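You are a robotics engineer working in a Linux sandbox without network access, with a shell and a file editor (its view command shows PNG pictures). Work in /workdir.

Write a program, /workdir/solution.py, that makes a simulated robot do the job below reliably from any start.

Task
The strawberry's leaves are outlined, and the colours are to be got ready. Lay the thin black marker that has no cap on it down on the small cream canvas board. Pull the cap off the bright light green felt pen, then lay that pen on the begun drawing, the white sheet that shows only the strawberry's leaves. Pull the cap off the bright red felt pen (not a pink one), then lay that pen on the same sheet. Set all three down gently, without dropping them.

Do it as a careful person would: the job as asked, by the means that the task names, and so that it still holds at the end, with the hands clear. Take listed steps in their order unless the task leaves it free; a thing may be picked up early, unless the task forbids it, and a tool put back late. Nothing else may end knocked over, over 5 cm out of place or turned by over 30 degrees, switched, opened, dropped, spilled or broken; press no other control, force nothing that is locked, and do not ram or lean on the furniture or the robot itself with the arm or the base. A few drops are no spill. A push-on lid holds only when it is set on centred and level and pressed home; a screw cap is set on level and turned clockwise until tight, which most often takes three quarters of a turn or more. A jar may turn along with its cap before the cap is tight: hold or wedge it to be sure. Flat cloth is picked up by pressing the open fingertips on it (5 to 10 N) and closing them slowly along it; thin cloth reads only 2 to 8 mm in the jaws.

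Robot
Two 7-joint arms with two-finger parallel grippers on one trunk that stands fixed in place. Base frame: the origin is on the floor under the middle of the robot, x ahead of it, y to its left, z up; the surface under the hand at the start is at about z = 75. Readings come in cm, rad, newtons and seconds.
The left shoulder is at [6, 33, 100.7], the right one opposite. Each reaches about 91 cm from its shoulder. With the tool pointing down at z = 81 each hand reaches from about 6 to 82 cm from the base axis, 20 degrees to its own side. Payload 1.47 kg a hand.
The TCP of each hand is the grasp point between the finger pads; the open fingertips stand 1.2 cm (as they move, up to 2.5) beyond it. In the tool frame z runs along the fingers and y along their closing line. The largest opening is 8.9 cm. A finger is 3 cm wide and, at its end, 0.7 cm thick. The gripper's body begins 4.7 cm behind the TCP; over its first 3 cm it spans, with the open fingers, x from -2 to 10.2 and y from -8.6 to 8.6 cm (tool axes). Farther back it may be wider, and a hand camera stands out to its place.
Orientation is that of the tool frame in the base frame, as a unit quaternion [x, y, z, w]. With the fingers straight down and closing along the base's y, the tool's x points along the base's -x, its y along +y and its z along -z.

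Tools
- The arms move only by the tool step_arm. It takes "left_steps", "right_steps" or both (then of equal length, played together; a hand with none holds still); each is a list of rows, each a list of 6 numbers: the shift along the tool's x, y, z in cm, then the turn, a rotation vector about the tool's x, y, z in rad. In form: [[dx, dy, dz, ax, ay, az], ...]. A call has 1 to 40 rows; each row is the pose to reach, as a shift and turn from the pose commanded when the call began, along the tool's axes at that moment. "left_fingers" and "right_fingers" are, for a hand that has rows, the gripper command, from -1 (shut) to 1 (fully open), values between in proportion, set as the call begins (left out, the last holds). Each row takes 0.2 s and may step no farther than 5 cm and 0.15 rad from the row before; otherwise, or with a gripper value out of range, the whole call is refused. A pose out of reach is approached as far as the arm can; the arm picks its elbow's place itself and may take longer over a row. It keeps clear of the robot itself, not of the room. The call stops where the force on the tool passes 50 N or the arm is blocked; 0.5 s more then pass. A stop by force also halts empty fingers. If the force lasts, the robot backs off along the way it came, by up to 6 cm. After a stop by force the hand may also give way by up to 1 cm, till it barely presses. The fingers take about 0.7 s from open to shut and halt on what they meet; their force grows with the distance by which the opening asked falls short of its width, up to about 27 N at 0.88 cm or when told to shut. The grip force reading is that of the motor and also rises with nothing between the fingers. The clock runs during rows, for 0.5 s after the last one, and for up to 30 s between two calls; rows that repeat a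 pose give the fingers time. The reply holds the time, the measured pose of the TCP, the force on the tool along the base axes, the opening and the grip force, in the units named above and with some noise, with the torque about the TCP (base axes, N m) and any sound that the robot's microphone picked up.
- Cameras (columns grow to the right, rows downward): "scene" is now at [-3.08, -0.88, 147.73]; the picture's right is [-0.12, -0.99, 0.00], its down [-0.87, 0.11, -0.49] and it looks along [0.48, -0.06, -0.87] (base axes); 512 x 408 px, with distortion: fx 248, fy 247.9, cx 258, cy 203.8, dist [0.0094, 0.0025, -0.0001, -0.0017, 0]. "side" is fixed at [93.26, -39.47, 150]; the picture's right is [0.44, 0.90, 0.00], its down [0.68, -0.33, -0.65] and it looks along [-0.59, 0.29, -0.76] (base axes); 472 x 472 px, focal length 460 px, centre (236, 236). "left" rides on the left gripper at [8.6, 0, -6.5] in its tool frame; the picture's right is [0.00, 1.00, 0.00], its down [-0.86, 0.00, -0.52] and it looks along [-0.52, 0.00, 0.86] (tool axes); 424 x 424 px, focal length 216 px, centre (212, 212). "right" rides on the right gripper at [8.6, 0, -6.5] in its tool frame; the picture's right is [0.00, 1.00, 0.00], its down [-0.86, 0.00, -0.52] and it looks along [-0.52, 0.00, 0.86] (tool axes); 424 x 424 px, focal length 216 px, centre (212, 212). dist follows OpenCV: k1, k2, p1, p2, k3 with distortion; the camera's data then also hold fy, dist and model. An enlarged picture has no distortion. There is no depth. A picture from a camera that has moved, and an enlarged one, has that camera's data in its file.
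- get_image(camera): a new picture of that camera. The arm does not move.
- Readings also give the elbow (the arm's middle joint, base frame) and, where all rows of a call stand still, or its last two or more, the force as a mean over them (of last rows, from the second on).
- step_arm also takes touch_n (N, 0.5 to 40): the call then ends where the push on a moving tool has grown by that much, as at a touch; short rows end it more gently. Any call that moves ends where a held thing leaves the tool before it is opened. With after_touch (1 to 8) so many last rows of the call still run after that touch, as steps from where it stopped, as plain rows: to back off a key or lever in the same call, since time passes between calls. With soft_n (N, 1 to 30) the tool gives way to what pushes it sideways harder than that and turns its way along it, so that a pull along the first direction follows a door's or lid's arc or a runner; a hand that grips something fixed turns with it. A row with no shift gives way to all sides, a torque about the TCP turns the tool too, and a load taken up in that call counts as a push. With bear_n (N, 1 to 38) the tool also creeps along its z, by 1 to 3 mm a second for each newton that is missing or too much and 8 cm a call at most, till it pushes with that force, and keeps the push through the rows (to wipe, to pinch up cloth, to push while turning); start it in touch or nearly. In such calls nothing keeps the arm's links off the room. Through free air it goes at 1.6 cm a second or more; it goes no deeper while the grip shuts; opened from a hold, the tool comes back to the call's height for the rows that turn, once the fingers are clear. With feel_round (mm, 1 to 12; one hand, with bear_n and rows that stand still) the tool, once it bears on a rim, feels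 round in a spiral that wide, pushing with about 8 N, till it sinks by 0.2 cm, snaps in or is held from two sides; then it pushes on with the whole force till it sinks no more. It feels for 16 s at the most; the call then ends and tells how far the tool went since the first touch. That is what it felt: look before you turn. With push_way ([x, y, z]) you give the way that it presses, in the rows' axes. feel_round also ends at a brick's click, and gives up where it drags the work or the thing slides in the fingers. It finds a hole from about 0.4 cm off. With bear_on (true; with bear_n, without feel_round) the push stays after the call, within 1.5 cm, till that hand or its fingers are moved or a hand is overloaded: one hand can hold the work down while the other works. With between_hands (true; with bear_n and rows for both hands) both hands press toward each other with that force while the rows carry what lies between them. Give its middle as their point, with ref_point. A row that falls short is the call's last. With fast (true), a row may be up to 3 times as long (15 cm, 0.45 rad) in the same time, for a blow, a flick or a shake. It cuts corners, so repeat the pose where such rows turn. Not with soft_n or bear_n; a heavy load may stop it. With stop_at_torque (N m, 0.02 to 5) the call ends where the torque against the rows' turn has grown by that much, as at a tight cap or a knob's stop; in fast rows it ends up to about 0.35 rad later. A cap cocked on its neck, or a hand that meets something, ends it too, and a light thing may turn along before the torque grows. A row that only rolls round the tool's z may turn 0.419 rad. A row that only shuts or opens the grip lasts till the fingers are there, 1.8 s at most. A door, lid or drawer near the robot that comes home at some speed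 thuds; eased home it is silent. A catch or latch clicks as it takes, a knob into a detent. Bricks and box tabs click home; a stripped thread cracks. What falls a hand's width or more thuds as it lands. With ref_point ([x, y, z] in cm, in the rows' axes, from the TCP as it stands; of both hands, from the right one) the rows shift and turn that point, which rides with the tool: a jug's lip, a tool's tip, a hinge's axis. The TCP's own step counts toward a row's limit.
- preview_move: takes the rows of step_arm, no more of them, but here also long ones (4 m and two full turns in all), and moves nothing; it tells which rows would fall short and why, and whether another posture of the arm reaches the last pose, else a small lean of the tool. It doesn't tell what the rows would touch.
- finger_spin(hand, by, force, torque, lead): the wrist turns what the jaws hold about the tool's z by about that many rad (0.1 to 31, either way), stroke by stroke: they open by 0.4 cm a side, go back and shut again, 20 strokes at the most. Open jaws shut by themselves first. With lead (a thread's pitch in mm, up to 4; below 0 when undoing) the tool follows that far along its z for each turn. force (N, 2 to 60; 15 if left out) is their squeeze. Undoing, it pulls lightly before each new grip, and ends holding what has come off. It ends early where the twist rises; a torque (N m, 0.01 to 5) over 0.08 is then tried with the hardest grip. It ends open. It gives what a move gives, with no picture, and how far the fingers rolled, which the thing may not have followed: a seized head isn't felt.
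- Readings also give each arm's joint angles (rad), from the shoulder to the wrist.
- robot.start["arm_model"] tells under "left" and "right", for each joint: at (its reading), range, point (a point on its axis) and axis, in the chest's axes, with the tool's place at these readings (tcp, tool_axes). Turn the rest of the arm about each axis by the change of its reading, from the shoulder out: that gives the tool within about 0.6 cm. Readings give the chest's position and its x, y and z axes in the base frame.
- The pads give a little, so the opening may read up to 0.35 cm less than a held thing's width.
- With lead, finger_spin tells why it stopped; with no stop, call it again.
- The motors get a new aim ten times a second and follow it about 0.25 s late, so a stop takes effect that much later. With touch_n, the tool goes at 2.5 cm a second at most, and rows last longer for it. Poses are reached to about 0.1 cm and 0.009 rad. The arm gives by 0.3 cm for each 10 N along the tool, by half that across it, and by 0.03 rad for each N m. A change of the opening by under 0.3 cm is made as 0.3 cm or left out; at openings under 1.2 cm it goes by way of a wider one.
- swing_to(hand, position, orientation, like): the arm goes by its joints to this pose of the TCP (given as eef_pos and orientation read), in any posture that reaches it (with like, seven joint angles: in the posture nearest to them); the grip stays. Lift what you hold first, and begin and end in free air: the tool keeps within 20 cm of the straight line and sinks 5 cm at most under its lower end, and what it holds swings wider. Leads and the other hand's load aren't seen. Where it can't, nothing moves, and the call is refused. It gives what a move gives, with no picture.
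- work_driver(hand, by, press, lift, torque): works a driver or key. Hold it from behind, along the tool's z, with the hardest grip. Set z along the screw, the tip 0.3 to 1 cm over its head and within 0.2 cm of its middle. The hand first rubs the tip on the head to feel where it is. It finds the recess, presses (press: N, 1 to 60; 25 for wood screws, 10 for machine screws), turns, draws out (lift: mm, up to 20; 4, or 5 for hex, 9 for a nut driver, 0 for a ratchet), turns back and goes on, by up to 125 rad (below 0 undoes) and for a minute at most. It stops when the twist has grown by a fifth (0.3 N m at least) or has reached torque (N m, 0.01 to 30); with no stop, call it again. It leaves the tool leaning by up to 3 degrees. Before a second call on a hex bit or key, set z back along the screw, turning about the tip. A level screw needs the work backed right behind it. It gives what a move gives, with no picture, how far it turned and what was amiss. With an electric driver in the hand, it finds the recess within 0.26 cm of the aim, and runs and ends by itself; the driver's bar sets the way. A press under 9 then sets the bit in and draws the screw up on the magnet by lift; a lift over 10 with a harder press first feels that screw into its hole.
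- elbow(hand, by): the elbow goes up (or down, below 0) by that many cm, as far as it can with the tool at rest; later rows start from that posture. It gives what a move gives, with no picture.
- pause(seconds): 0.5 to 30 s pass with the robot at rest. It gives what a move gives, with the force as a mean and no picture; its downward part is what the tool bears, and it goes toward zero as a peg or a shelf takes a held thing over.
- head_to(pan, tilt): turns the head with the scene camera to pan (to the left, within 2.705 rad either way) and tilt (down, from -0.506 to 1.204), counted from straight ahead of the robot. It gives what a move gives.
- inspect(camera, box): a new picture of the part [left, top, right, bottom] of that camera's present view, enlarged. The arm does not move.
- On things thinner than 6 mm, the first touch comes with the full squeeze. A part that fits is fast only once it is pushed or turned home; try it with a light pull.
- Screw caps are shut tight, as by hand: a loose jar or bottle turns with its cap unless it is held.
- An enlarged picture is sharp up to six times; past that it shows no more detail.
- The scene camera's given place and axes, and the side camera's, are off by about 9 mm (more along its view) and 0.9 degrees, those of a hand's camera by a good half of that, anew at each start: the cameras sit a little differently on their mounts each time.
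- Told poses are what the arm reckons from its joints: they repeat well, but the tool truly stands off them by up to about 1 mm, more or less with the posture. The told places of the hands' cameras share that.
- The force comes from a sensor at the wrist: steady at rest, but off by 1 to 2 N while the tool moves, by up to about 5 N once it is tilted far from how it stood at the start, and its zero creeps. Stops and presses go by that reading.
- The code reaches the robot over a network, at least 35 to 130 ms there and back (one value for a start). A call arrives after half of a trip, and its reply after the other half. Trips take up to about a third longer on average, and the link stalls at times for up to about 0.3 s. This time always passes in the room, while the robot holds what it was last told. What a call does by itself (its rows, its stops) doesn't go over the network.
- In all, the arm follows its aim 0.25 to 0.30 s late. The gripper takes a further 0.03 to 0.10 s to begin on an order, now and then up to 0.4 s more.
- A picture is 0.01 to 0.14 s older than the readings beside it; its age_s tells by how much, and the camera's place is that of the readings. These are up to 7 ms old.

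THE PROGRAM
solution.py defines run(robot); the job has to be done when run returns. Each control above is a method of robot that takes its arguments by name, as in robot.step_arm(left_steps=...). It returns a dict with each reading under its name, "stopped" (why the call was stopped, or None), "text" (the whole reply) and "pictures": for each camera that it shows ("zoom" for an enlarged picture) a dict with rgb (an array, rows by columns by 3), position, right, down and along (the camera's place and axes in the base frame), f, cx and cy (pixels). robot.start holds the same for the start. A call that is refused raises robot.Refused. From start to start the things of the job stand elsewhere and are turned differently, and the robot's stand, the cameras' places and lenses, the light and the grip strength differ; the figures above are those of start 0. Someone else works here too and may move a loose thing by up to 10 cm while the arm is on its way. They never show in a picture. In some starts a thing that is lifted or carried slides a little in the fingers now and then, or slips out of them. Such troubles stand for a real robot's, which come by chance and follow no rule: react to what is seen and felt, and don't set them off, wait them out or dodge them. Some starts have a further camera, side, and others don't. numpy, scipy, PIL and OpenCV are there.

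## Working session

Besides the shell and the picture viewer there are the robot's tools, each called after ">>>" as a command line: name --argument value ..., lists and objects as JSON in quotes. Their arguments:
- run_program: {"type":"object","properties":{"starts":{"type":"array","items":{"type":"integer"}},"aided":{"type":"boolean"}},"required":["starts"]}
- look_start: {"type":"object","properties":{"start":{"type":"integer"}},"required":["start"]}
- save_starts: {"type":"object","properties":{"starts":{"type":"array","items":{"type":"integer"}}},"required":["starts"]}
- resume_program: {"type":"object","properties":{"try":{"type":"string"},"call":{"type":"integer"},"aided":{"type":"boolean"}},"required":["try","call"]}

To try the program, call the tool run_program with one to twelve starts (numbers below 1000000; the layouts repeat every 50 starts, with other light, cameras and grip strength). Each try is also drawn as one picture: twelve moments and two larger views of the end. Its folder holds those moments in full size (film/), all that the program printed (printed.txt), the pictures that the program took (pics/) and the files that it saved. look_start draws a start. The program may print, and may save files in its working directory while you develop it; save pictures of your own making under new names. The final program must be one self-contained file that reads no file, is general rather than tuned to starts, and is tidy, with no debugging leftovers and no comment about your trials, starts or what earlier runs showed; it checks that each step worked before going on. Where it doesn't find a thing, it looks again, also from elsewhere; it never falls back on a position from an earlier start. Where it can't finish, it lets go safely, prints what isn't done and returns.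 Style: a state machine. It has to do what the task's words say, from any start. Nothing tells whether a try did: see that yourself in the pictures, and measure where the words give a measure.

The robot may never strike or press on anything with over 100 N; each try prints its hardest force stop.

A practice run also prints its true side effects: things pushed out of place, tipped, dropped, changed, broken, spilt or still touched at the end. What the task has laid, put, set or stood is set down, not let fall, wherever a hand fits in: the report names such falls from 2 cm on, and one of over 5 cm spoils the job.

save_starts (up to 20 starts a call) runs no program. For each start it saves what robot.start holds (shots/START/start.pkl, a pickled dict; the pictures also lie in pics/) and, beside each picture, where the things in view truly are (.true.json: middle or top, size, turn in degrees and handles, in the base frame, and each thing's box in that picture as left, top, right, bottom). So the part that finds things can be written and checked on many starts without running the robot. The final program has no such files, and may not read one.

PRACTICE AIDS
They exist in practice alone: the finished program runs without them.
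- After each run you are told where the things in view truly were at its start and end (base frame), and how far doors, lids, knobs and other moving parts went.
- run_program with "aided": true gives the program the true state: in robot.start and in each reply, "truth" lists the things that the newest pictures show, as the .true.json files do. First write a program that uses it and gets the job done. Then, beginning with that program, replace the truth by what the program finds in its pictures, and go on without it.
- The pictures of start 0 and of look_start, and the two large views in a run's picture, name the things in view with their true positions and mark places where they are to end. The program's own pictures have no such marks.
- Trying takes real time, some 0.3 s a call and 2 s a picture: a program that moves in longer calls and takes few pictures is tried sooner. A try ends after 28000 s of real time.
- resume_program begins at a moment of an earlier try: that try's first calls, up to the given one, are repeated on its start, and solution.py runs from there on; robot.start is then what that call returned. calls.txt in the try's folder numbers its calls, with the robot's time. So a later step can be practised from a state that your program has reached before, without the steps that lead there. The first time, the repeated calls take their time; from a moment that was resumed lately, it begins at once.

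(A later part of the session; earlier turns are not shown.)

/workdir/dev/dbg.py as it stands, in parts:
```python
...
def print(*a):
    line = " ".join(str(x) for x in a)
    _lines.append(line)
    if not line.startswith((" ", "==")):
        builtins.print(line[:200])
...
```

>>> run_program --starts '[30,31,32,33,34,35,36,37,38,39]'

```text
start 30: the program ran to its end; ended at 209 s after 107 calls; force stops 0; side effects: none; picture: runs/018_start30/film.png
truly, at the start (base frame, cm): fine marker middle [65.4, -12.6, 75.5], turned 142.0 degrees; canvas board middle [38.7, 10.3, 75.2], turned -161.0 degrees; lime felt pen middle [36.0, -7.0, 75.6], turned -90.0 degrees; begun strawberry drawing middle [62.1, -7.6, 75.0], its own corners [[52.0, 7.5, 75.0], [51.2, -22.2, 75.0], [72.2, -22.7, 75.0], [73.0, 7.0, 75.0]], 100% lying open; felt pen middle [36.0, -17.0, 75.6], turned -90.0 degrees; felt pen middle [57.1, 15.5, 75.6], turned -3.0 degrees; forest felt pen middle [61.2, 15.3, 75.6], turned -4.0 degrees; felt pen cap middle [56.8, 9.7, 75.6], turned -3.0 degrees; sky felt pen middle [62.6, 15.5, 75.6], turned -4.0 degrees; forest felt pen cap middle [60.8, 9.6, 75.6], turned -4.0 degrees; navy felt pen middle [64.0, 15.5, 75.6], turned 86.0 degrees; sky felt pen cap middle [62.2, 9.8, 75.6], turned -4.0 degrees; felt pen middle [65.5, 15.5, 75.6], turned -4.0 degrees; navy felt pen cap middle [63.5, 9.7, 75.6], turned 86.0 degrees; felt pen cap middle [65.1, 9.7, 75.6], turned -4.0 degrees; magenta felt pen middle [68.1, 14.5, 75.6], turned -5.0 degrees
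truly, at the end (base frame, cm): fine marker middle [38.9, 10.4, 75.9], turned 109.0 degrees; canvas board middle [38.7, 10.3, 75.2], turned -161.0 degrees; lime felt pen middle [61.9, -7.6, 75.7], turned -1.0 degrees; begun strawberry drawing middle [62.1, -7.6, 75.0], its own corners [[52.0, 7.5, 75.0], [51.2, -22.1, 75.0], [72.2, -22.7, 75.0], [73.0, 7.0, 75.0]], 100% lying open; felt pen middle [56.7, -7.6, 75.7], turned -1.0 degrees; pencil sketch of cherries middle [58.5, 53.5, 75.0], its own corners [[47.5, 60.1, 75.0], [48.6, 45.4, 75.0], [69.5, 46.8, 75.0], [68.5, 61.6, 75.0]], 100% lying open; strawberry colouring page middle [58.5, -47.5, 75.0], its own corners [[47.5, -33.0, 75.0], [48.5, -62.7, 75.0], [69.5, -62.0, 75.0], [68.5, -32.3, 75.0]], 100% lying open; ruler middle [64.0, 68.5, 75.1], turned -2.0 degrees; dot-to-dot sheet middle [58.0, 35.0, 75.0], its own corners [[47.9, 42.9, 75.0], [47.1, 28.2, 75.0], [68.1, 27.0, 75.0], [68.9, 41.8, 75.0]], 100% lying open; paint dish middle [66.5, -75.0, 77.3], turned -90.0 degrees
truly, parts that move: ink pad lid turns from 0 (shut) to 180 (open) degrees: 180 at the start, 180 to 180 on the way, 180 at the end
Done: the marker lies on the board and both uncapped pens lie on the drawing.

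start 31: the program ran to its end; ended at 230 s after 112 calls; force stops 0; side effects: none; picture: runs/018_start31/film.png
truly, at the start (base frame, cm): fine marker middle [70.4, -17.6, 75.5], turned 142.0 degrees; canvas board middle [38.5, 13.9, 75.2], turned -107.0 degrees; lime felt pen middle [41.0, -12.0, 75.6], turned -90.0 degrees; begun strawberry drawing middle [67.1, -12.6, 75.0], its own corners [[57.0, 2.5, 75.0], [56.2, -27.2, 75.0], [77.2, -27.7, 75.0], [78.0, 2.0, 75.0]], 100% lying open; felt pen middle [41.0, -22.0, 75.6], turned -90.0 degrees; felt pen cap middle [35.3, -22.0, 75.6], turned -90.0 degrees; lime felt pen cap middle [35.3, -12.0, 75.6], turned -90.0 degrees; felt pen middle [62.1, 10.5, 75.6], turned -3.0 degrees; felt pen cap middle [61.8, 4.7, 75.6], turned -3.0 degrees; forest felt pen middle [66.2, 10.3, 75.6], turned -4.0 degrees; forest felt pen cap middle [65.8, 4.6, 75.6], turned -4.0 degrees; sky felt pen middle [67.6, 10.5, 75.6], turned -4.0 degrees; sky felt pen cap middle [67.2, 4.8, 75.6], turned -4.0 degrees; navy felt pen middle [69.0, 10.5, 75.6], turned 86.0 degrees; navy felt pen cap middle [68.5, 4.7, 75.6], turned 86.0 degrees; felt pen cap middle [70.1, 4.7, 75.6], turned -4.0 degrees
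truly, at the end (base frame, cm): fine marker middle [38.5, 14.0, 75.9], turned 163.0 degrees; canvas board middle [38.5, 13.9, 75.2], turned -107.0 degrees; lime felt pen middle [67.4, -13.2, 75.7], turned 0.0 degrees; begun strawberry drawing middle [67.1, -12.6, 75.0], its own corners [[57.0, 2.5, 75.0], [56.2, -27.2, 75.0], [77.2, -27.7, 75.0], [78.0, 2.0, 75.0]], 100% lying open; felt pen middle [62.5, -13.2, 75.7], turned 0.0 degrees; right table drawer middle [48.7, -45.0, 65.5], slid to 0.0 (shut 0.0, open 32.0); strawberry colouring page middle [63.5, -52.5, 75.0], its own corners [[52.5, -38.0, 75.0], [53.5, -67.7, 75.0], [74.5, -67.0, 75.0], [73.5, -37.3, 75.0]], 100% lying open; pencil sketch of cherries middle [63.5, 48.5, 75.0], its own corners [[52.5, 55.1, 75.0], [53.5, 40.4, 75.0], [74.5, 41.8, 75.0], [73.5, 56.6, 75.0]], 100% lying open; felt pen cap middle [35.3, -22.1, 75.6], turned -90.0 degrees; ruler middle [69.0, 63.5, 75.1], turned -2.0 degrees
truly, parts that move: left table drawer slides from 0 (shut) to 320 (open) mm: 0 at the start, 0 to 0 on the way, 0 at the end; right table drawer slides from 0 (shut) to 320 (open) mm: 0 at the start, 0 to 0 on the way, 0 at the end
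Done: the marker lies on the board and both uncapped pens lie on the drawing.

start 32: the program ran to its end; ended at 227 s after 123 calls; force stops 0; side effects: none; picture: runs/018_start32/film.png
truly, at the start (base frame, cm): fine marker middle [65.4, -12.6, 75.5], turned 142.0 degrees; canvas board middle [39.1, 31.0, 75.2], turned -77.0 degrees; lime felt pen middle [36.0, -7.0, 75.6], turned -90.0 degrees; begun strawberry drawing middle [62.1, -7.6, 75.0], its own corners [[52.0, 7.5, 75.0], [51.2, -22.2, 75.0], [72.2, -22.7, 75.0], [73.0, 7.0, 75.0]], 100% lying open; felt pen middle [36.0, -17.0, 75.6], turned -90.0 degrees; felt pen cap middle [56.8, 9.7, 75.6], turned -3.0 degrees; felt pen middle [57.1, 15.5, 75.6], turned -3.0 degrees; forest felt pen cap middle [60.8, 9.6, 75.6], turned -4.0 degrees; forest felt pen middle [61.2, 15.3, 75.6], turned -4.0 degrees; sky felt pen cap middle [62.2, 9.8, 75.6], turned -4.0 degrees; felt pen cap middle [30.3, -17.0, 75.6], turned -90.0 degrees; sky felt pen middle [62.6, 15.5, 75.6], turned -4.0 degrees; navy felt pen cap middle [63.5, 9.7, 75.6], turned 86.0 degrees; navy felt pen middle [64.0, 15.5, 75.6], turned 86.0 degrees; felt pen cap middle [65.1, 9.7, 75.6], turned -4.0 degrees; felt pen middle [65.5, 15.5, 75.6], turned -4.0 degrees
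truly, at the end (base frame, cm): fine marker middle [37.1, 30.6, 75.9], turned -166.0 degrees; canvas board middle [39.1, 31.0, 75.2], turned -77.0 degrees; lime felt pen middle [60.7, -7.2, 75.7], turned 0.0 degrees; begun strawberry drawing middle [61.6, -7.2, 75.0], its own corners [[51.4, 7.9, 75.0], [50.8, -21.8, 75.0], [71.8, -22.2, 75.0], [72.4, 7.5, 75.0]], 100% lying open; felt pen middle [55.7, -7.3, 75.7], turned 0.0 degrees; pencil sketch of cherries middle [58.5, 53.5, 75.0], its own corners [[47.5, 60.1, 75.0], [48.6, 45.4, 75.0], [69.5, 46.8, 75.0], [68.5, 61.6, 75.0]], 100% lying open; strawberry colouring page middle [58.5, -47.5, 75.0], its own corners [[47.5, -33.0, 75.0], [48.5, -62.7, 75.0], [69.5, -62.0, 75.0], [68.5, -32.3, 75.0]], 100% lying open; ruler middle [64.0, 68.5, 75.1], turned -2.0 degrees; dot-to-dot sheet middle [58.0, 35.0, 75.0], its own corners [[47.9, 42.9, 75.0], [47.1, 28.2, 75.0], [68.1, 27.0, 75.0], [68.9, 41.8, 75.0]], 100% lying open; paint dish middle [66.5, -75.0, 77.3], turned -90.0 degrees
truly, parts that move: ink pad lid turns from 0 (shut) to 180 (open) degrees: 180 at the start, 180 to 180 on the way, 180 at the end
Done: the marker lies on the board and both uncapped pens lie on the drawing.

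start 33: the program ran to its end; ended at 207 s after 107 calls; force stops 0; side effects: none; picture: runs/018_start33/film.png
truly, at the start (base frame, cm): fine marker middle [65.4, -7.6, 75.5], turned 142.0 degrees; canvas board middle [32.3, 14.2, 75.2], turned 104.0 degrees; lime felt pen middle [36.0, -2.0, 75.6], turned -90.0 degrees; begun strawberry drawing middle [62.1, -2.6, 75.0], its own corners [[52.0, 12.5, 75.0], [51.2, -17.2, 75.0], [72.2, -17.7, 75.0], [73.0, 12.0, 75.0]], 100% lying open; felt pen middle [36.0, -12.0, 75.6], turned -90.0 degrees; felt pen cap middle [56.8, 14.7, 75.6], turned -3.0 degrees; felt pen middle [57.1, 20.5, 75.6], turned -3.0 degrees; forest felt pen cap middle [60.8, 14.6, 75.6], turned -4.0 degrees; forest felt pen middle [61.2, 20.3, 75.6], turned -4.0 degrees; sky felt pen cap middle [62.2, 14.8, 75.6], turned -4.0 degrees; felt pen cap middle [30.3, -12.0, 75.6], turned -90.0 degrees; sky felt pen middle [62.6, 20.5, 75.6], turned -4.0 degrees; navy felt pen cap middle [63.5, 14.7, 75.6], turned 86.0 degrees; navy felt pen middle [64.0, 20.5, 75.6], turned 86.0 degrees; felt pen cap middle [65.1, 14.7, 75.6], turned -4.0 degrees; felt pen middle [65.5, 20.5, 75.6], turned -4.0 degrees
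truly, at the end (base frame, cm): fine marker middle [32.6, 14.6, 75.9], turned -165.0 degrees; canvas board middle [32.3, 14.2, 75.2], turned 104.0 degrees; lime felt pen middle [61.2, -2.1, 75.7], turned 0.0 degrees; begun strawberry drawing middle [61.7, -2.2, 75.0], its own corners [[51.6, 12.9, 75.0], [50.8, -16.8, 75.0], [71.8, -17.3, 75.0], [72.6, 12.3, 75.0]], 100% lying open; felt pen middle [56.2, -2.5, 75.7], turned 0.0 degrees; pencil sketch of cherries middle [58.5, 58.5, 75.0], its own corners [[47.5, 65.1, 75.0], [48.6, 50.4, 75.0], [69.5, 51.8, 75.0], [68.5, 66.6, 75.0]], 100% lying open; strawberry colouring page middle [58.5, -42.5, 75.0], its own corners [[47.5, -28.0, 75.0], [48.5, -57.7, 75.0], [69.5, -57.0, 75.0], [68.5, -27.3, 75.0]], 100% lying open; dot-to-dot sheet middle [58.0, 40.0, 75.0], its own corners [[47.9, 47.9, 75.0], [47.1, 33.2, 75.0], [68.1, 32.0, 75.0], [68.9, 46.8, 75.0]], 100% lying open; paint dish middle [66.5, -70.0, 77.3], turned -90.0 degrees; ruler middle [64.0, 73.5, 75.1], turned -2.0 degrees; pencil middle [71.9, 50.7, 75.4], turned 4.0 degrees
truly, parts that move: ink pad lid turns from 0 (shut) to 180 (open) degrees: 180 at the start, 180 to 180 on the way, 180 at the end
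Done: the marker lies on the board and both uncapped pens lie on the drawing.

start 34: the program ran to its end; ended at 215 s after 117 calls; force stops 0; side effects: none; picture: runs/018_start34/film.png
truly, at the start (base frame, cm): fine marker middle [65.4, -7.6, 75.5], turned 142.0 degrees; canvas board middle [29.0, 35.8, 75.2], turned 32.0 degrees; lime felt pen middle [36.0, -2.0, 75.6], turned -90.0 degrees; begun strawberry drawing middle [62.1, -2.6, 75.0], its own corners [[52.0, 12.5, 75.0], [51.2, -17.2, 75.0], [72.2, -17.7, 75.0], [73.0, 12.0, 75.0]], 100% lying open; felt pen middle [36.0, -12.0, 75.6], turned -90.0 degrees; felt pen cap middle [56.8, 14.7, 75.6], turned -3.0 degrees; felt pen cap middle [30.3, -12.0, 75.6], turned -90.0 degrees; felt pen middle [57.1, 20.5, 75.6], turned -3.0 degrees; forest felt pen cap middle [60.8, 14.6, 75.6], turned -4.0 degrees; forest felt pen middle [61.2, 20.3, 75.6], turned -4.0 degrees; sky felt pen cap middle [62.2, 14.8, 75.6], turned -4.0 degrees; lime felt pen cap middle [30.3, -2.0, 75.6], turned -90.0 degrees; sky felt pen middle [62.6, 20.5, 75.6], turned -4.0 degrees; navy felt pen cap middle [63.5, 14.7, 75.6], turned 86.0 degrees; navy felt pen middle [64.0, 20.5, 75.6], turned 86.0 degrees; felt pen cap middle [65.1, 14.7, 75.6], turned -4.0 degrees
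truly, at the end (base frame, cm): fine marker middle [30.3, 33.9, 75.9], turned 122.0 degrees; canvas board middle [29.0, 35.8, 75.2], turned 32.0 degrees; lime felt pen middle [62.3, -3.2, 75.7], turned -1.0 degrees; begun strawberry drawing middle [62.1, -2.6, 75.0], its own corners [[52.0, 12.5, 75.0], [51.2, -17.2, 75.0], [72.2, -17.7, 75.0], [73.0, 12.0, 75.0]], 100% lying open; felt pen middle [57.2, -3.1, 75.7], turned -1.0 degrees; pencil sketch of cherries middle [58.5, 58.5, 75.0], its own corners [[47.5, 65.1, 75.0], [48.6, 50.4, 75.0], [69.5, 51.8, 75.0], [68.5, 66.6, 75.0]], 100% lying open; strawberry colouring page middle [58.5, -42.5, 75.0], its own corners [[47.5, -28.0, 75.0], [48.5, -57.7, 75.0], [69.5, -57.0, 75.0], [68.5, -27.3, 75.0]], 100% lying open; dot-to-dot sheet middle [58.0, 40.0, 75.0], its own corners [[47.9, 47.9, 75.0], [47.1, 33.2, 75.0], [68.1, 32.0, 75.0], [68.9, 46.8, 75.0]], 100% lying open; ruler middle [64.0, 73.5, 75.1], turned -2.0 degrees; paint dish middle [66.5, -70.0, 77.3], turned -90.0 degrees; pencil middle [71.9, 50.7, 75.4], turned 4.0 degrees
truly, parts that move: ink pad lid turns from 0 (shut) to 180 (open) degrees: 180 at the start, 180 to 180 on the way, 180 at the end
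Done: the marker lies on the board and both uncapped pens lie on the drawing.

start 35: the program ran to its end; ended at 211 s after 108 calls; force stops 0; side effects: none; picture: runs/018_start35/film.png
truly, at the start (base frame, cm): fine marker middle [65.4, -12.6, 75.5], turned 142.0 degrees; canvas board middle [38.8, 3.4, 75.2], turned -101.0 degrees; lime felt pen middle [36.1, -7.0, 75.6], turned -90.0 degrees; begun strawberry drawing middle [62.1, -7.6, 75.0], its own corners [[52.0, 7.5, 75.0], [51.3, -22.1, 75.0], [72.2, -22.7, 75.0], [73.0, 7.0, 75.0]], 100% lying open; felt pen middle [36.1, -17.0, 75.6], turned -90.0 degrees; fine marker cap middle [70.8, -29.1, 75.7], turned 70.0 degrees; strawberry colouring page middle [58.5, -47.5, 75.0], its own corners [[47.5, -33.0, 75.0], [48.5, -62.7, 75.0], [69.5, -62.0, 75.0], [68.5, -32.3, 75.0]], 100% lying open; felt pen cap middle [56.8, 9.7, 75.6], turned -3.0 degrees; felt pen middle [57.1, 15.5, 75.6], turned -3.0 degrees; forest felt pen cap middle [60.8, 9.6, 75.6], turned -4.0 degrees; forest felt pen middle [61.2, 15.3, 75.6], turned -4.0 degrees; sky felt pen cap middle [62.2, 9.8, 75.6], turned -4.0 degrees; sky felt pen middle [62.6, 15.5, 75.6], turned -4.0 degrees; navy felt pen cap middle [63.5, 9.7, 75.6], turned 86.0 degrees; ink pad middle [78.9, -34.0, 75.6], turned -90.0 degrees; navy felt pen middle [64.0, 15.5, 75.6], turned 86.0 degrees
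truly, at the end (base frame, cm): fine marker middle [38.9, 3.3, 75.9], turned 169.0 degrees; canvas board middle [38.8, 3.4, 75.2], turned -101.0 degrees; lime felt pen middle [62.3, -8.2, 75.7], turned -2.0 degrees; begun strawberry drawing middle [62.1, -7.6, 75.0], its own corners [[52.0, 7.5, 75.0], [51.3, -22.1, 75.0], [72.2, -22.7, 75.0], [73.0, 7.0, 75.0]], 100% lying open; felt pen middle [57.5, -8.3, 75.7], turned -2.0 degrees; pencil sketch of cherries middle [58.5, 53.5, 75.0], its own corners [[47.5, 60.1, 75.0], [48.5, 45.4, 75.0], [69.5, 46.9, 75.0], [68.5, 61.6, 75.0]], 100% lying open; strawberry colouring page middle [58.5, -47.5, 75.0], its own corners [[47.5, -33.0, 75.0], [48.5, -62.7, 75.0], [69.5, -62.0, 75.0], [68.5, -32.3, 75.0]], 100% lying open; ruler middle [64.0, 68.5, 75.1], turned -2.0 degrees; dot-to-dot sheet middle [58.0, 35.0, 75.0], its own corners [[47.9, 42.9, 75.0], [47.1, 28.2, 75.0], [68.1, 27.1, 75.0], [68.9, 41.8, 75.0]], 100% lying open; paint dish middle [66.5, -75.0, 77.3], turned -90.0 degrees
Done: the marker lies on the board and both uncapped pens lie on the drawing.

start 36: the program ran to its end; ended at 209 s after 107 calls; force stops 0; side effects: none; picture: runs/018_start36/film.png
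truly, at the start (base frame, cm): fine marker middle [65.4, -17.6, 75.5], turned 142.0 degrees; canvas board middle [35.8, 7.2, 75.2], turned -36.0 degrees; lime felt pen middle [36.1, -12.0, 75.6], turned -90.0 degrees; begun strawberry drawing middle [62.1, -12.6, 75.0], its own corners [[52.0, 2.5, 75.0], [51.3, -27.1, 75.0], [72.2, -27.7, 75.0], [73.0, 2.0, 75.0]], 100% lying open; felt pen middle [36.1, -22.0, 75.6], turned -90.0 degrees; felt pen cap middle [56.8, 4.7, 75.6], turned -3.0 degrees; felt pen middle [57.1, 10.5, 75.6], turned -3.0 degrees; strawberry colouring page middle [58.5, -52.5, 75.0], its own corners [[47.5, -38.0, 75.0], [48.5, -67.7, 75.0], [69.5, -67.0, 75.0], [68.5, -37.3, 75.0]], 100% lying open; forest felt pen cap middle [60.8, 4.6, 75.6], turned -4.0 degrees; forest felt pen middle [61.2, 10.3, 75.6], turned -4.0 degrees; sky felt pen cap middle [62.2, 4.8, 75.6], turned -4.0 degrees; sky felt pen middle [62.6, 10.5, 75.6], turned -4.0 degrees; fine marker cap middle [70.8, -34.1, 75.7], turned 70.0 degrees; navy felt pen cap middle [63.5, 4.7, 75.6], turned 86.0 degrees; navy felt pen middle [64.0, 10.5, 75.6], turned 86.0 degrees; felt pen cap middle [65.1, 4.7, 75.6], turned -4.0 degrees
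truly, at the end (base frame, cm): fine marker middle [35.6, 7.4, 75.9], turned 53.0 degrees; canvas board middle [35.8, 7.2, 75.2], turned -36.0 degrees; lime felt pen middle [62.6, -13.1, 75.7], turned -1.0 degrees; begun strawberry drawing middle [62.1, -12.6, 75.0], its own corners [[52.0, 2.5, 75.0], [51.3, -27.1, 75.0], [72.2, -27.7, 75.0], [73.0, 2.0, 75.0]], 100% lying open; felt pen middle [57.8, -12.7, 75.7], turned -2.0 degrees; strawberry colouring page middle [58.5, -52.5, 75.0], its own corners [[47.5, -38.0, 75.0], [48.5, -67.7, 75.0], [69.5, -67.0, 75.0], [68.5, -37.3, 75.0]], 100% lying open; pencil sketch of cherries middle [58.5, 48.5, 75.0], its own corners [[47.5, 55.1, 75.0], [48.5, 40.4, 75.0], [69.5, 41.9, 75.0], [68.5, 56.6, 75.0]], 100% lying open; ruler middle [64.0, 63.5, 75.1], turned -2.0 degrees; felt pen cap middle [30.3, -21.9, 75.6], turned -91.0 degrees; dot-to-dot sheet middle [58.0, 30.0, 75.0], its own corners [[47.9, 37.9, 75.0], [47.1, 23.2, 75.0], [68.1, 22.1, 75.0], [68.9, 36.8, 75.0]], 100% lying open; paint dish middle [66.5, -80.0, 77.3], turned -90.0 degrees
Done: the marker lies on the board and both uncapped pens lie on the drawing.

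start 37: the program ran to its end; ended at 212 s after 108 calls; force stops 0; side effects: none; picture: runs/018_start37/film.png
truly, at the start (base frame, cm): fine marker middle [70.4, -17.6, 75.5], turned 142.0 degrees; canvas board middle [48.8, 11.3, 75.2], turned -43.0 degrees; lime felt pen middle [41.0, -12.0, 75.6], turned -90.0 degrees; begun strawberry drawing middle [67.1, -12.6, 75.0], its own corners [[57.0, 2.5, 75.0], [56.2, -27.2, 75.0], [77.2, -27.7, 75.0], [78.0, 2.0, 75.0]], 100% lying open; felt pen middle [41.0, -22.0, 75.6], turned -90.0 degrees; felt pen middle [62.1, 10.5, 75.6], turned -3.0 degrees; felt pen cap middle [61.8, 4.7, 75.6], turned -3.0 degrees; fine marker cap middle [75.8, -34.2, 75.7], turned 70.0 degrees; strawberry colouring page middle [63.5, -52.5, 75.0], its own corners [[52.5, -38.0, 75.0], [53.5, -67.7, 75.0], [74.5, -67.0, 75.0], [73.5, -37.3, 75.0]], 100% lying open; forest felt pen middle [66.2, 10.3, 75.6], turned -4.0 degrees; forest felt pen cap middle [65.8, 4.6, 75.6], turned -4.0 degrees; sky felt pen middle [67.6, 10.5, 75.6], turned -4.0 degrees; felt pen cap middle [35.3, -22.0, 75.6], turned -90.0 degrees; sky felt pen cap middle [67.2, 4.8, 75.6], turned -4.0 degrees; navy felt pen middle [69.0, 10.5, 75.6], turned 86.0 degrees; navy felt pen cap middle [68.5, 4.7, 75.6], turned 86.0 degrees
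truly, at the end (base frame, cm): fine marker middle [49.0, 11.5, 75.9], turned -133.0 degrees; canvas board middle [48.8, 11.3, 75.2], turned -43.0 degrees; lime felt pen middle [66.9, -13.1, 75.7], turned -2.0 degrees; begun strawberry drawing middle [67.1, -12.6, 75.0], its own corners [[57.0, 2.5, 75.0], [56.3, -27.2, 75.0], [77.2, -27.7, 75.0], [78.0, 2.0, 75.0]], 100% lying open; felt pen middle [62.0, -13.1, 75.7], turned -2.0 degrees; right table drawer middle [48.7, -45.0, 65.5], slid to 0.0 (shut 0.0, open 32.0); strawberry colouring page middle [63.5, -52.5, 75.0], its own corners [[52.5, -38.0, 75.0], [53.5, -67.7, 75.0], [74.5, -67.0, 75.0], [73.5, -37.3, 75.0]], 100% lying open; pencil sketch of cherries middle [63.5, 48.5, 75.0], its own corners [[52.5, 55.1, 75.0], [53.5, 40.4, 75.0], [74.5, 41.8, 75.0], [73.5, 56.6, 75.0]], 100% lying open; ruler middle [69.0, 63.5, 75.1], turned -2.0 degrees; felt pen cap middle [35.2, -22.0, 75.6], turned -90.0 degrees
truly, parts that move: left table drawer slides from 0 (shut) to 320 (open) mm: 0 at the start, 0 to 0 on the way, 0 at the end; ink pad lid turns from 0 (shut) to 180 (open) degrees: 180 at the start, 180 to 180 on the way, 180 at the end; right table drawer slides from 0 (shut) to 320 (open) mm: 0 at the start, 0 to 0 on the way, 0 at the end
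Done: the marker lies on the board and both uncapped pens lie on the drawing.

start 38: the program ran to its end; ended at 209 s after 108 calls; force stops 0; side effects: none; picture: runs/018_start38/film.png
truly, at the start (base frame, cm): fine marker middle [65.4, -12.6, 75.5], turned 142.0 degrees; canvas board middle [33.6, 3.9, 75.2], turned -42.0 degrees; lime felt pen middle [36.0, -7.0, 75.6], turned -90.0 degrees; begun strawberry drawing middle [62.1, -7.6, 75.0], its own corners [[52.0, 7.5, 75.0], [51.2, -22.2, 75.0], [72.2, -22.7, 75.0], [73.0, 7.0, 75.0]], 100% lying open; felt pen middle [36.0, -17.0, 75.6], turned -90.0 degrees; felt pen cap middle [56.8, 9.7, 75.6], turned -3.0 degrees; forest felt pen cap middle [60.8, 9.6, 75.6], turned -4.0 degrees; sky felt pen cap middle [62.2, 9.8, 75.6], turned -4.0 degrees; felt pen middle [57.1, 15.5, 75.6], turned -3.0 degrees; navy felt pen cap middle [63.5, 9.7, 75.6], turned 86.0 degrees; felt pen cap middle [30.3, -17.0, 75.6], turned -90.0 degrees; forest felt pen middle [61.2, 15.3, 75.6], turned -4.0 degrees; felt pen cap middle [65.1, 9.7, 75.6], turned -4.0 degrees; sky felt pen middle [62.6, 15.5, 75.6], turned -4.0 degrees; navy felt pen middle [64.0, 15.5, 75.6], turned 86.0 degrees; felt pen middle [65.5, 15.5, 75.6], turned -4.0 degrees
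truly, at the end (base frame, cm): fine marker middle [33.4, 4.0, 75.9], turned -132.0 degrees; canvas board middle [33.6, 3.9, 75.2], turned -42.0 degrees; lime felt pen middle [62.3, -8.0, 75.7], turned -1.0 degrees; begun strawberry drawing middle [62.1, -7.6, 75.0], its own corners [[52.0, 7.5, 75.0], [51.2, -22.2, 75.0], [72.2, -22.7, 75.0], [73.0, 7.0, 75.0]], 100% lying open; felt pen middle [57.2, -8.1, 75.7], turned -1.0 degrees; pencil sketch of cherries middle [58.5, 53.5, 75.0], its own corners [[47.5, 60.1, 75.0], [48.6, 45.4, 75.0], [69.5, 46.8, 75.0], [68.5, 61.6, 75.0]], 100% lying open; strawberry colouring page middle [58.5, -47.5, 75.0], its own corners [[47.5, -33.0, 75.0], [48.5, -62.7, 75.0], [69.5, -62.0, 75.0], [68.5, -32.3, 75.0]], 100% lying open; ruler middle [64.0, 68.5, 75.1], turned -2.0 degrees; dot-to-dot sheet middle [58.0, 35.0, 75.0], its own corners [[47.9, 42.9, 75.0], [47.1, 28.2, 75.0], [68.1, 27.0, 75.0], [68.9, 41.8, 75.0]], 100% lying open; paint dish middle [66.5, -75.0, 77.3], turned -90.0 degrees
truly, parts that move: ink pad lid turns from 0 (shut) to 180 (open) degrees: 180 at the start, 180 to 180 on the way, 180 at the end
Done: the marker lies on the board and both uncapped pens lie on the drawing.

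start 39: the program ran to its end; ended at 222 s after 109 calls; force stops 0; side effects: none; picture: runs/018_start39/film.png
truly, at the start (base frame, cm): fine marker middle [65.4, -17.6, 75.5], turned 142.0 degrees; canvas board middle [44.1, 12.9, 75.2], turned 87.0 degrees; lime felt pen middle [36.1, -12.0, 75.6], turned -90.0 degrees; begun strawberry drawing middle [62.1, -12.6, 75.0], its own corners [[52.0, 2.5, 75.0], [51.3, -27.1, 75.0], [72.2, -27.7, 75.0], [73.0, 2.0, 75.0]], 100% lying open; felt pen middle [36.1, -22.0, 75.6], turned -90.0 degrees; strawberry colouring page middle [58.5, -52.5, 75.0], its own corners [[47.5, -38.0, 75.0], [48.5, -67.7, 75.0], [69.5, -67.0, 75.0], [68.5, -37.3, 75.0]], 100% lying open; felt pen cap middle [30.3, -22.0, 75.6], turned -90.0 degrees; fine marker cap middle [70.8, -34.1, 75.7], turned 70.0 degrees; felt pen cap middle [56.8, 4.7, 75.6], turned -3.0 degrees; lime felt pen cap middle [30.3, -12.0, 75.6], turned -90.0 degrees; felt pen middle [57.1, 10.5, 75.6], turned -3.0 degrees; forest felt pen cap middle [60.8, 4.6, 75.6], turned -4.0 degrees; sky felt pen cap middle [62.2, 4.8, 75.6], turned -4.0 degrees; forest felt pen middle [61.2, 10.3, 75.6], turned -4.0 degrees; navy felt pen cap middle [63.5, 4.7, 75.6], turned 86.0 degrees; sky felt pen middle [62.6, 10.5, 75.6], turned -4.0 degrees
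truly, at the end (base frame, cm): fine marker middle [44.1, 12.9, 75.9], turned 177.0 degrees; canvas board middle [44.1, 12.9, 75.2], turned 87.0 degrees; lime felt pen middle [62.3, -12.9, 75.7], turned -1.0 degrees; begun strawberry drawing middle [62.1, -12.6, 75.0], its own corners [[52.0, 2.5, 75.0], [51.3, -27.1, 75.0], [72.2, -27.7, 75.0], [73.0, 2.0, 75.0]], 100% lying open; felt pen middle [57.4, -12.8, 75.7], turned -1.0 degrees; strawberry colouring page middle [58.5, -52.5, 75.0], its own corners [[47.5, -38.0, 75.0], [48.5, -67.7, 75.0], [69.5, -67.0, 75.0], [68.5, -37.3, 75.0]], 100% lying open; pencil sketch of cherries middle [58.5, 48.5, 75.0], its own corners [[47.5, 55.1, 75.0], [48.5, 40.4, 75.0], [69.5, 41.9, 75.0], [68.5, 56.6, 75.0]], 100% lying open; ruler middle [64.0, 63.5, 75.1], turned -2.0 degrees; felt pen cap middle [30.3, -21.9, 75.6], turned -90.0 degrees; dot-to-dot sheet middle [58.0, 30.0, 75.0], its own corners [[47.9, 37.9, 75.0], [47.1, 23.2, 75.0], [68.1, 22.1, 75.0], [68.9, 36.8, 75.0]], 100% lying open; paint dish middle [66.5, -80.0, 77.3], turned -90.0 degrees
truly, parts that move: ink pad lid turns from 0 (shut) to 180 (open) degrees: 180 at the start, 180 to 180 on the way, 180 at the end
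Done: the marker lies on the board and both uncapped pens lie on the drawing.
```

View /workdir/runs/018_start32/film.png

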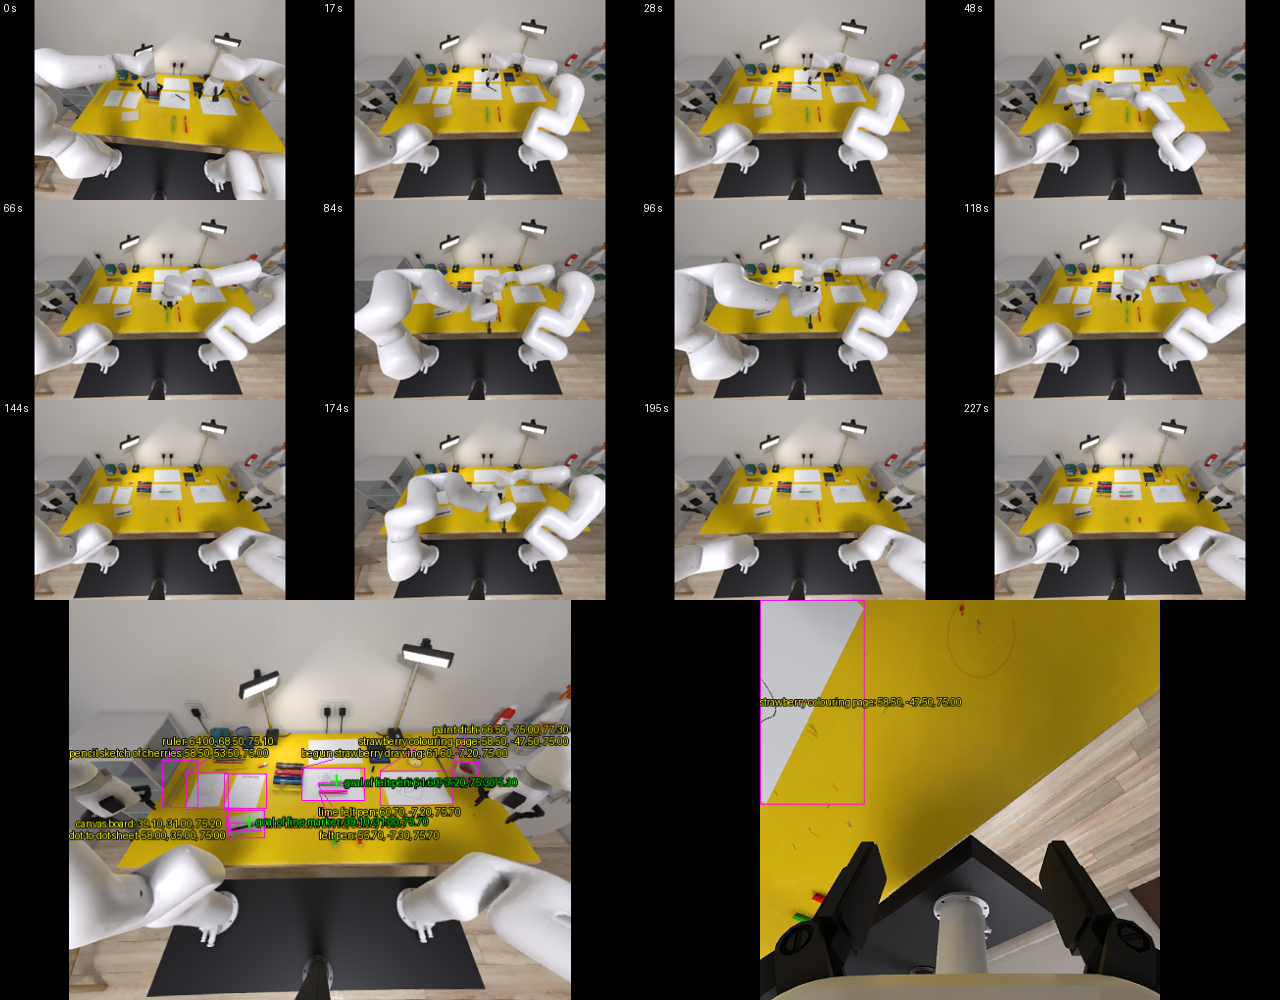

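View /workdir/runs/018_start34/film.png

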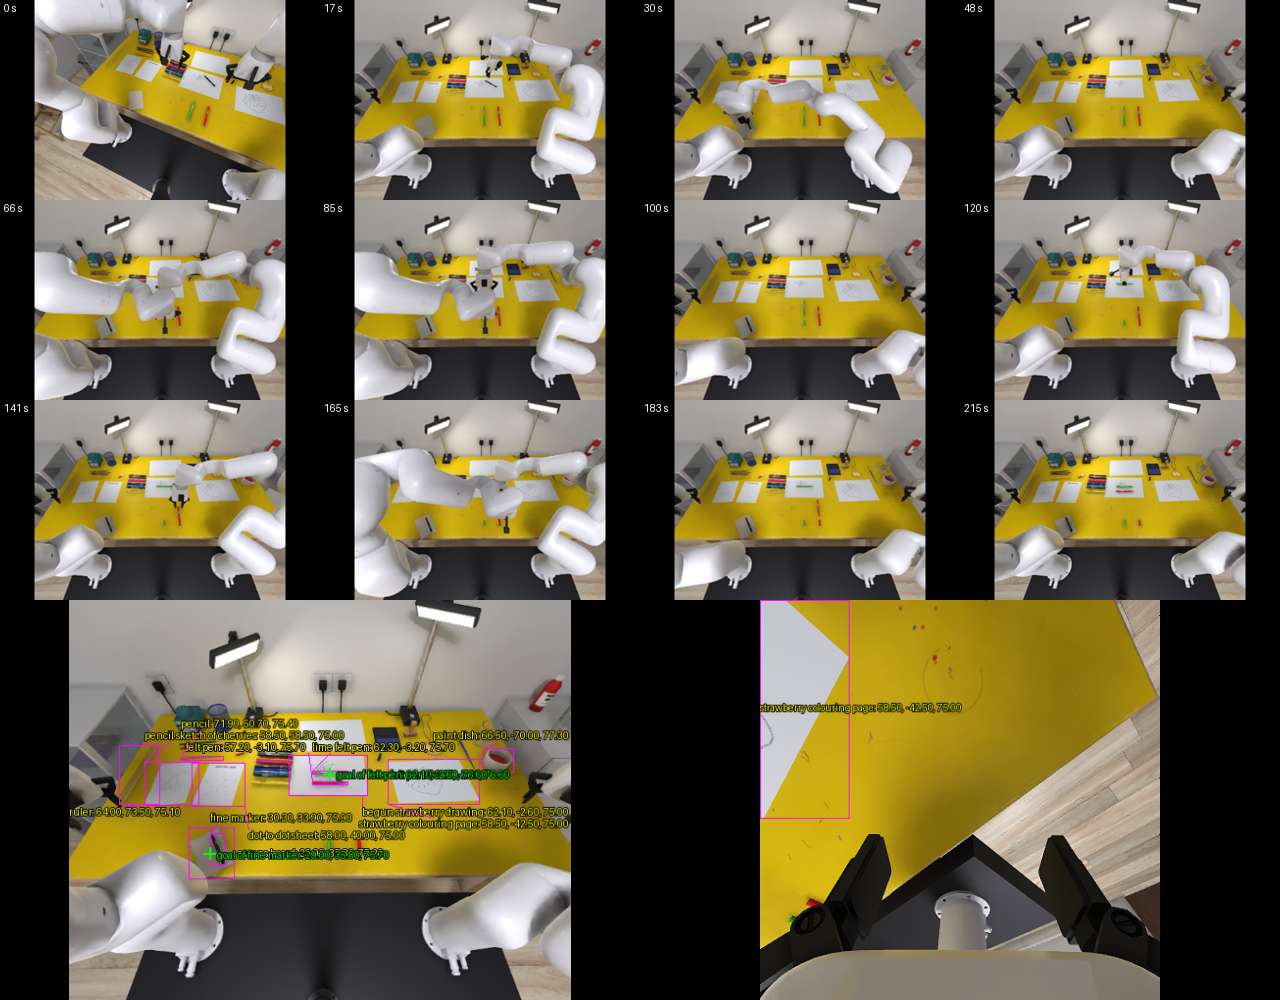

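```bash
cd /workdir/runs; for s in 30 31 32 33 34 35 36 37 38 39; do echo "== $s"; cat 018_start$s/printed.txt; done; ls 018_start32 018_start32/film; sed -n 1,45p 018_start32/calls.txt | cut -c1-170
```

```text
== 30
Done: the marker lies on the board and both uncapped pens lie on the drawing.
== 31
Done: the marker lies on the board and both uncapped pens lie on the drawing.
== 32
Done: the marker lies on the board and both uncapped pens lie on the drawing.
== 33
Done: the marker lies on the board and both uncapped pens lie on the drawing.
== 34
Done: the marker lies on the board and both uncapped pens lie on the drawing.
== 35
Done: the marker lies on the board and both uncapped pens lie on the drawing.
== 36
Done: the marker lies on the board and both uncapped pens lie on the drawing.
== 37
Done: the marker lies on the board and both uncapped pens lie on the drawing.
== 38
Done: the marker lies on the board and both uncapped pens lie on the drawing.
== 39
Done: the marker lies on the board and both uncapped pens lie on the drawing.
018_start32:
calls.txt
film
film.png
pics
printed.txt
solution.py

018_start32/film:
00_0s.png
01_17s.png
02_28s.png
03_48s.png
04_66s.png
05_84s.png
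06_96s.png
07_118s.png
08_144s.png
09_174s.png
10_195s.png
11_227s.png
1 1.2 s head_to
2 1.3 s get_image
3 6.6 s swing_to
4 10.4 s swing_to
5 10.5 s inspect
6 10.7 s inspect
7 17.2 s step_arm
8 17.3 s get_image
9 22.4 s step_arm
10 22.5 s inspect
11 22.6 s inspect
12 28.0 s step_arm
13 28.1 s get_image
14 30.4 s step_arm
15 31.9 s step_arm
16 35.1 s step_arm
17 36.3 s step_arm
18 37.6 s step_arm
19 42.8 s step_arm
20 42.8 s get_image
21 43.9 s step_arm
22 46.9 s step_arm
23 47.9 s step_arm
24 49.4 s step_arm
25 50.8 s step_arm
26 55.4 s step_arm
27 60.1 s step_arm
28 60.1 s inspect
29 60.3 s inspect
30 60.6 s inspect
31 61.1 s inspect
32 64.1 s swing_to
33 65.1 s step_arm
34 65.2 s get_image
35 66.5 s step_arm
36 68.3 s step_arm
37 71.3 s step_arm
38 72.3 s step_arm
39 76.0 s swing_to
40 78.2 s step_arm
41 78.2 s get_image
42 79.5 s step_arm
43 80.9 s step_arm
44 84.0 s step_arm
45 85.2 s step_arm
```

```bash
cd /workdir/runs; ls 018_start30/pics | tail -8; cat > /workdir/dev/ends.py <<'E'
import sys,glob,os
from PIL import Image, ImageDraw
run=sys.argv[1]; ims=[]
for d in sorted(glob.glob(f'/workdir/runs/{run}_start*'), key=lambda s:int(s.split('start')[-1])):
    zs=sorted(glob.glob(d+'/pics/*zoom*.png'))
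    import json
    # newest picture of the middle of the desk: same size of box as the first close-up
    f0=json.load(open(zs[0][:-4]+'.json'))
    def key(j): return j.get('f') or j.get('focal') 
    pick=[z for z in zs if abs(key(json.load(open(z[:-4]+'.json')))-key(f0))/key(f0)<0.08][-1]
    im=Image.open(pick).convert('RGB'); im=im.resize((600,int(600*im.height/im.width)))
    ImageDraw.Draw(im).text((4,4),os.path.basename(d)+' '+os.path.basename(pick),fill=(255,0,255)); ims.append(im)
w,h=ims[0].size; n=len(ims)
for k in range(0,n,6):
    part=ims[k:k+6]
    S=Image.new('RGB',(3*w,((len(part)+2)//3)*h))
    for i,im in enumerate(part): S.paste(im,((i%3)*w,(i//3)*h))
    S.save(f'/workdir/dev/ends_{run}_{k//6}.png')
E
python3 /workdir/dev/ends.py 018; ls /workdir/dev/ends_*
python3 - <<'E'
import numpy as np
D={30:((38.9,10.4,109),(38.7,10.3,-161)),31:((38.5,14,163),(38.5,13.9,-107)),32:((37.1,30.6,-166),(39.1,31,-77)),33:((32.6,14.6,-165),(32.3,14.2,104)),34:((30.3,33.9,122),(29,35.8,32)),35:((38.9,3.3,169),(38.8,3.4,-101)),36:((35.6,7.4,53),(35.8,7.2,-36)),37:((49,11.5,-133),(48.8,11.3,-43)),38:((33.4,4,-132),(33.6,3.9,-42)),39:((44.1,12.9,177),(44.1,12.9,87))}
for s,(m,b) in D.items():
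    a=np.radians(b[2]); u=np.array([np.cos(a),np.sin(a)]); v=np.array([-u[1],u[0]])
    d=np.array(m[:2])-b[:2]; print(s, 'offset in board axes', np.round([d@u,d@v],1), 'rel. turn', (m[2]-b[2])%180)
E
```

```text
117_zoom.json
117_zoom.png
119_right.json
119_right.png
127_right.json
127_right.png
135_zoom.json
135_zoom.png
/workdir/dev/ends_018_0.png
/workdir/dev/ends_018_1.png
30 offset in board axes [-0.2 -0. ] rel. turn 90
31 offset in board axes [-0.1 -0. ] rel. turn 90
32 offset in board axes [-0.1 -2. ] rel. turn 91
33 offset in board axes [ 0.3 -0.4] rel. turn 91
34 offset in board axes [ 0.1 -2.3] rel. turn 90
35 offset in board axes [0.1 0.1] rel. turn 90
36 offset in board axes [-0.3  0. ] rel. turn 89
37 offset in board axes [0.  0.3] rel. turn 90
38 offset in board axes [-0.2 -0.1] rel. turn 90
39 offset in board axes [0. 0.] rel. turn 90
```

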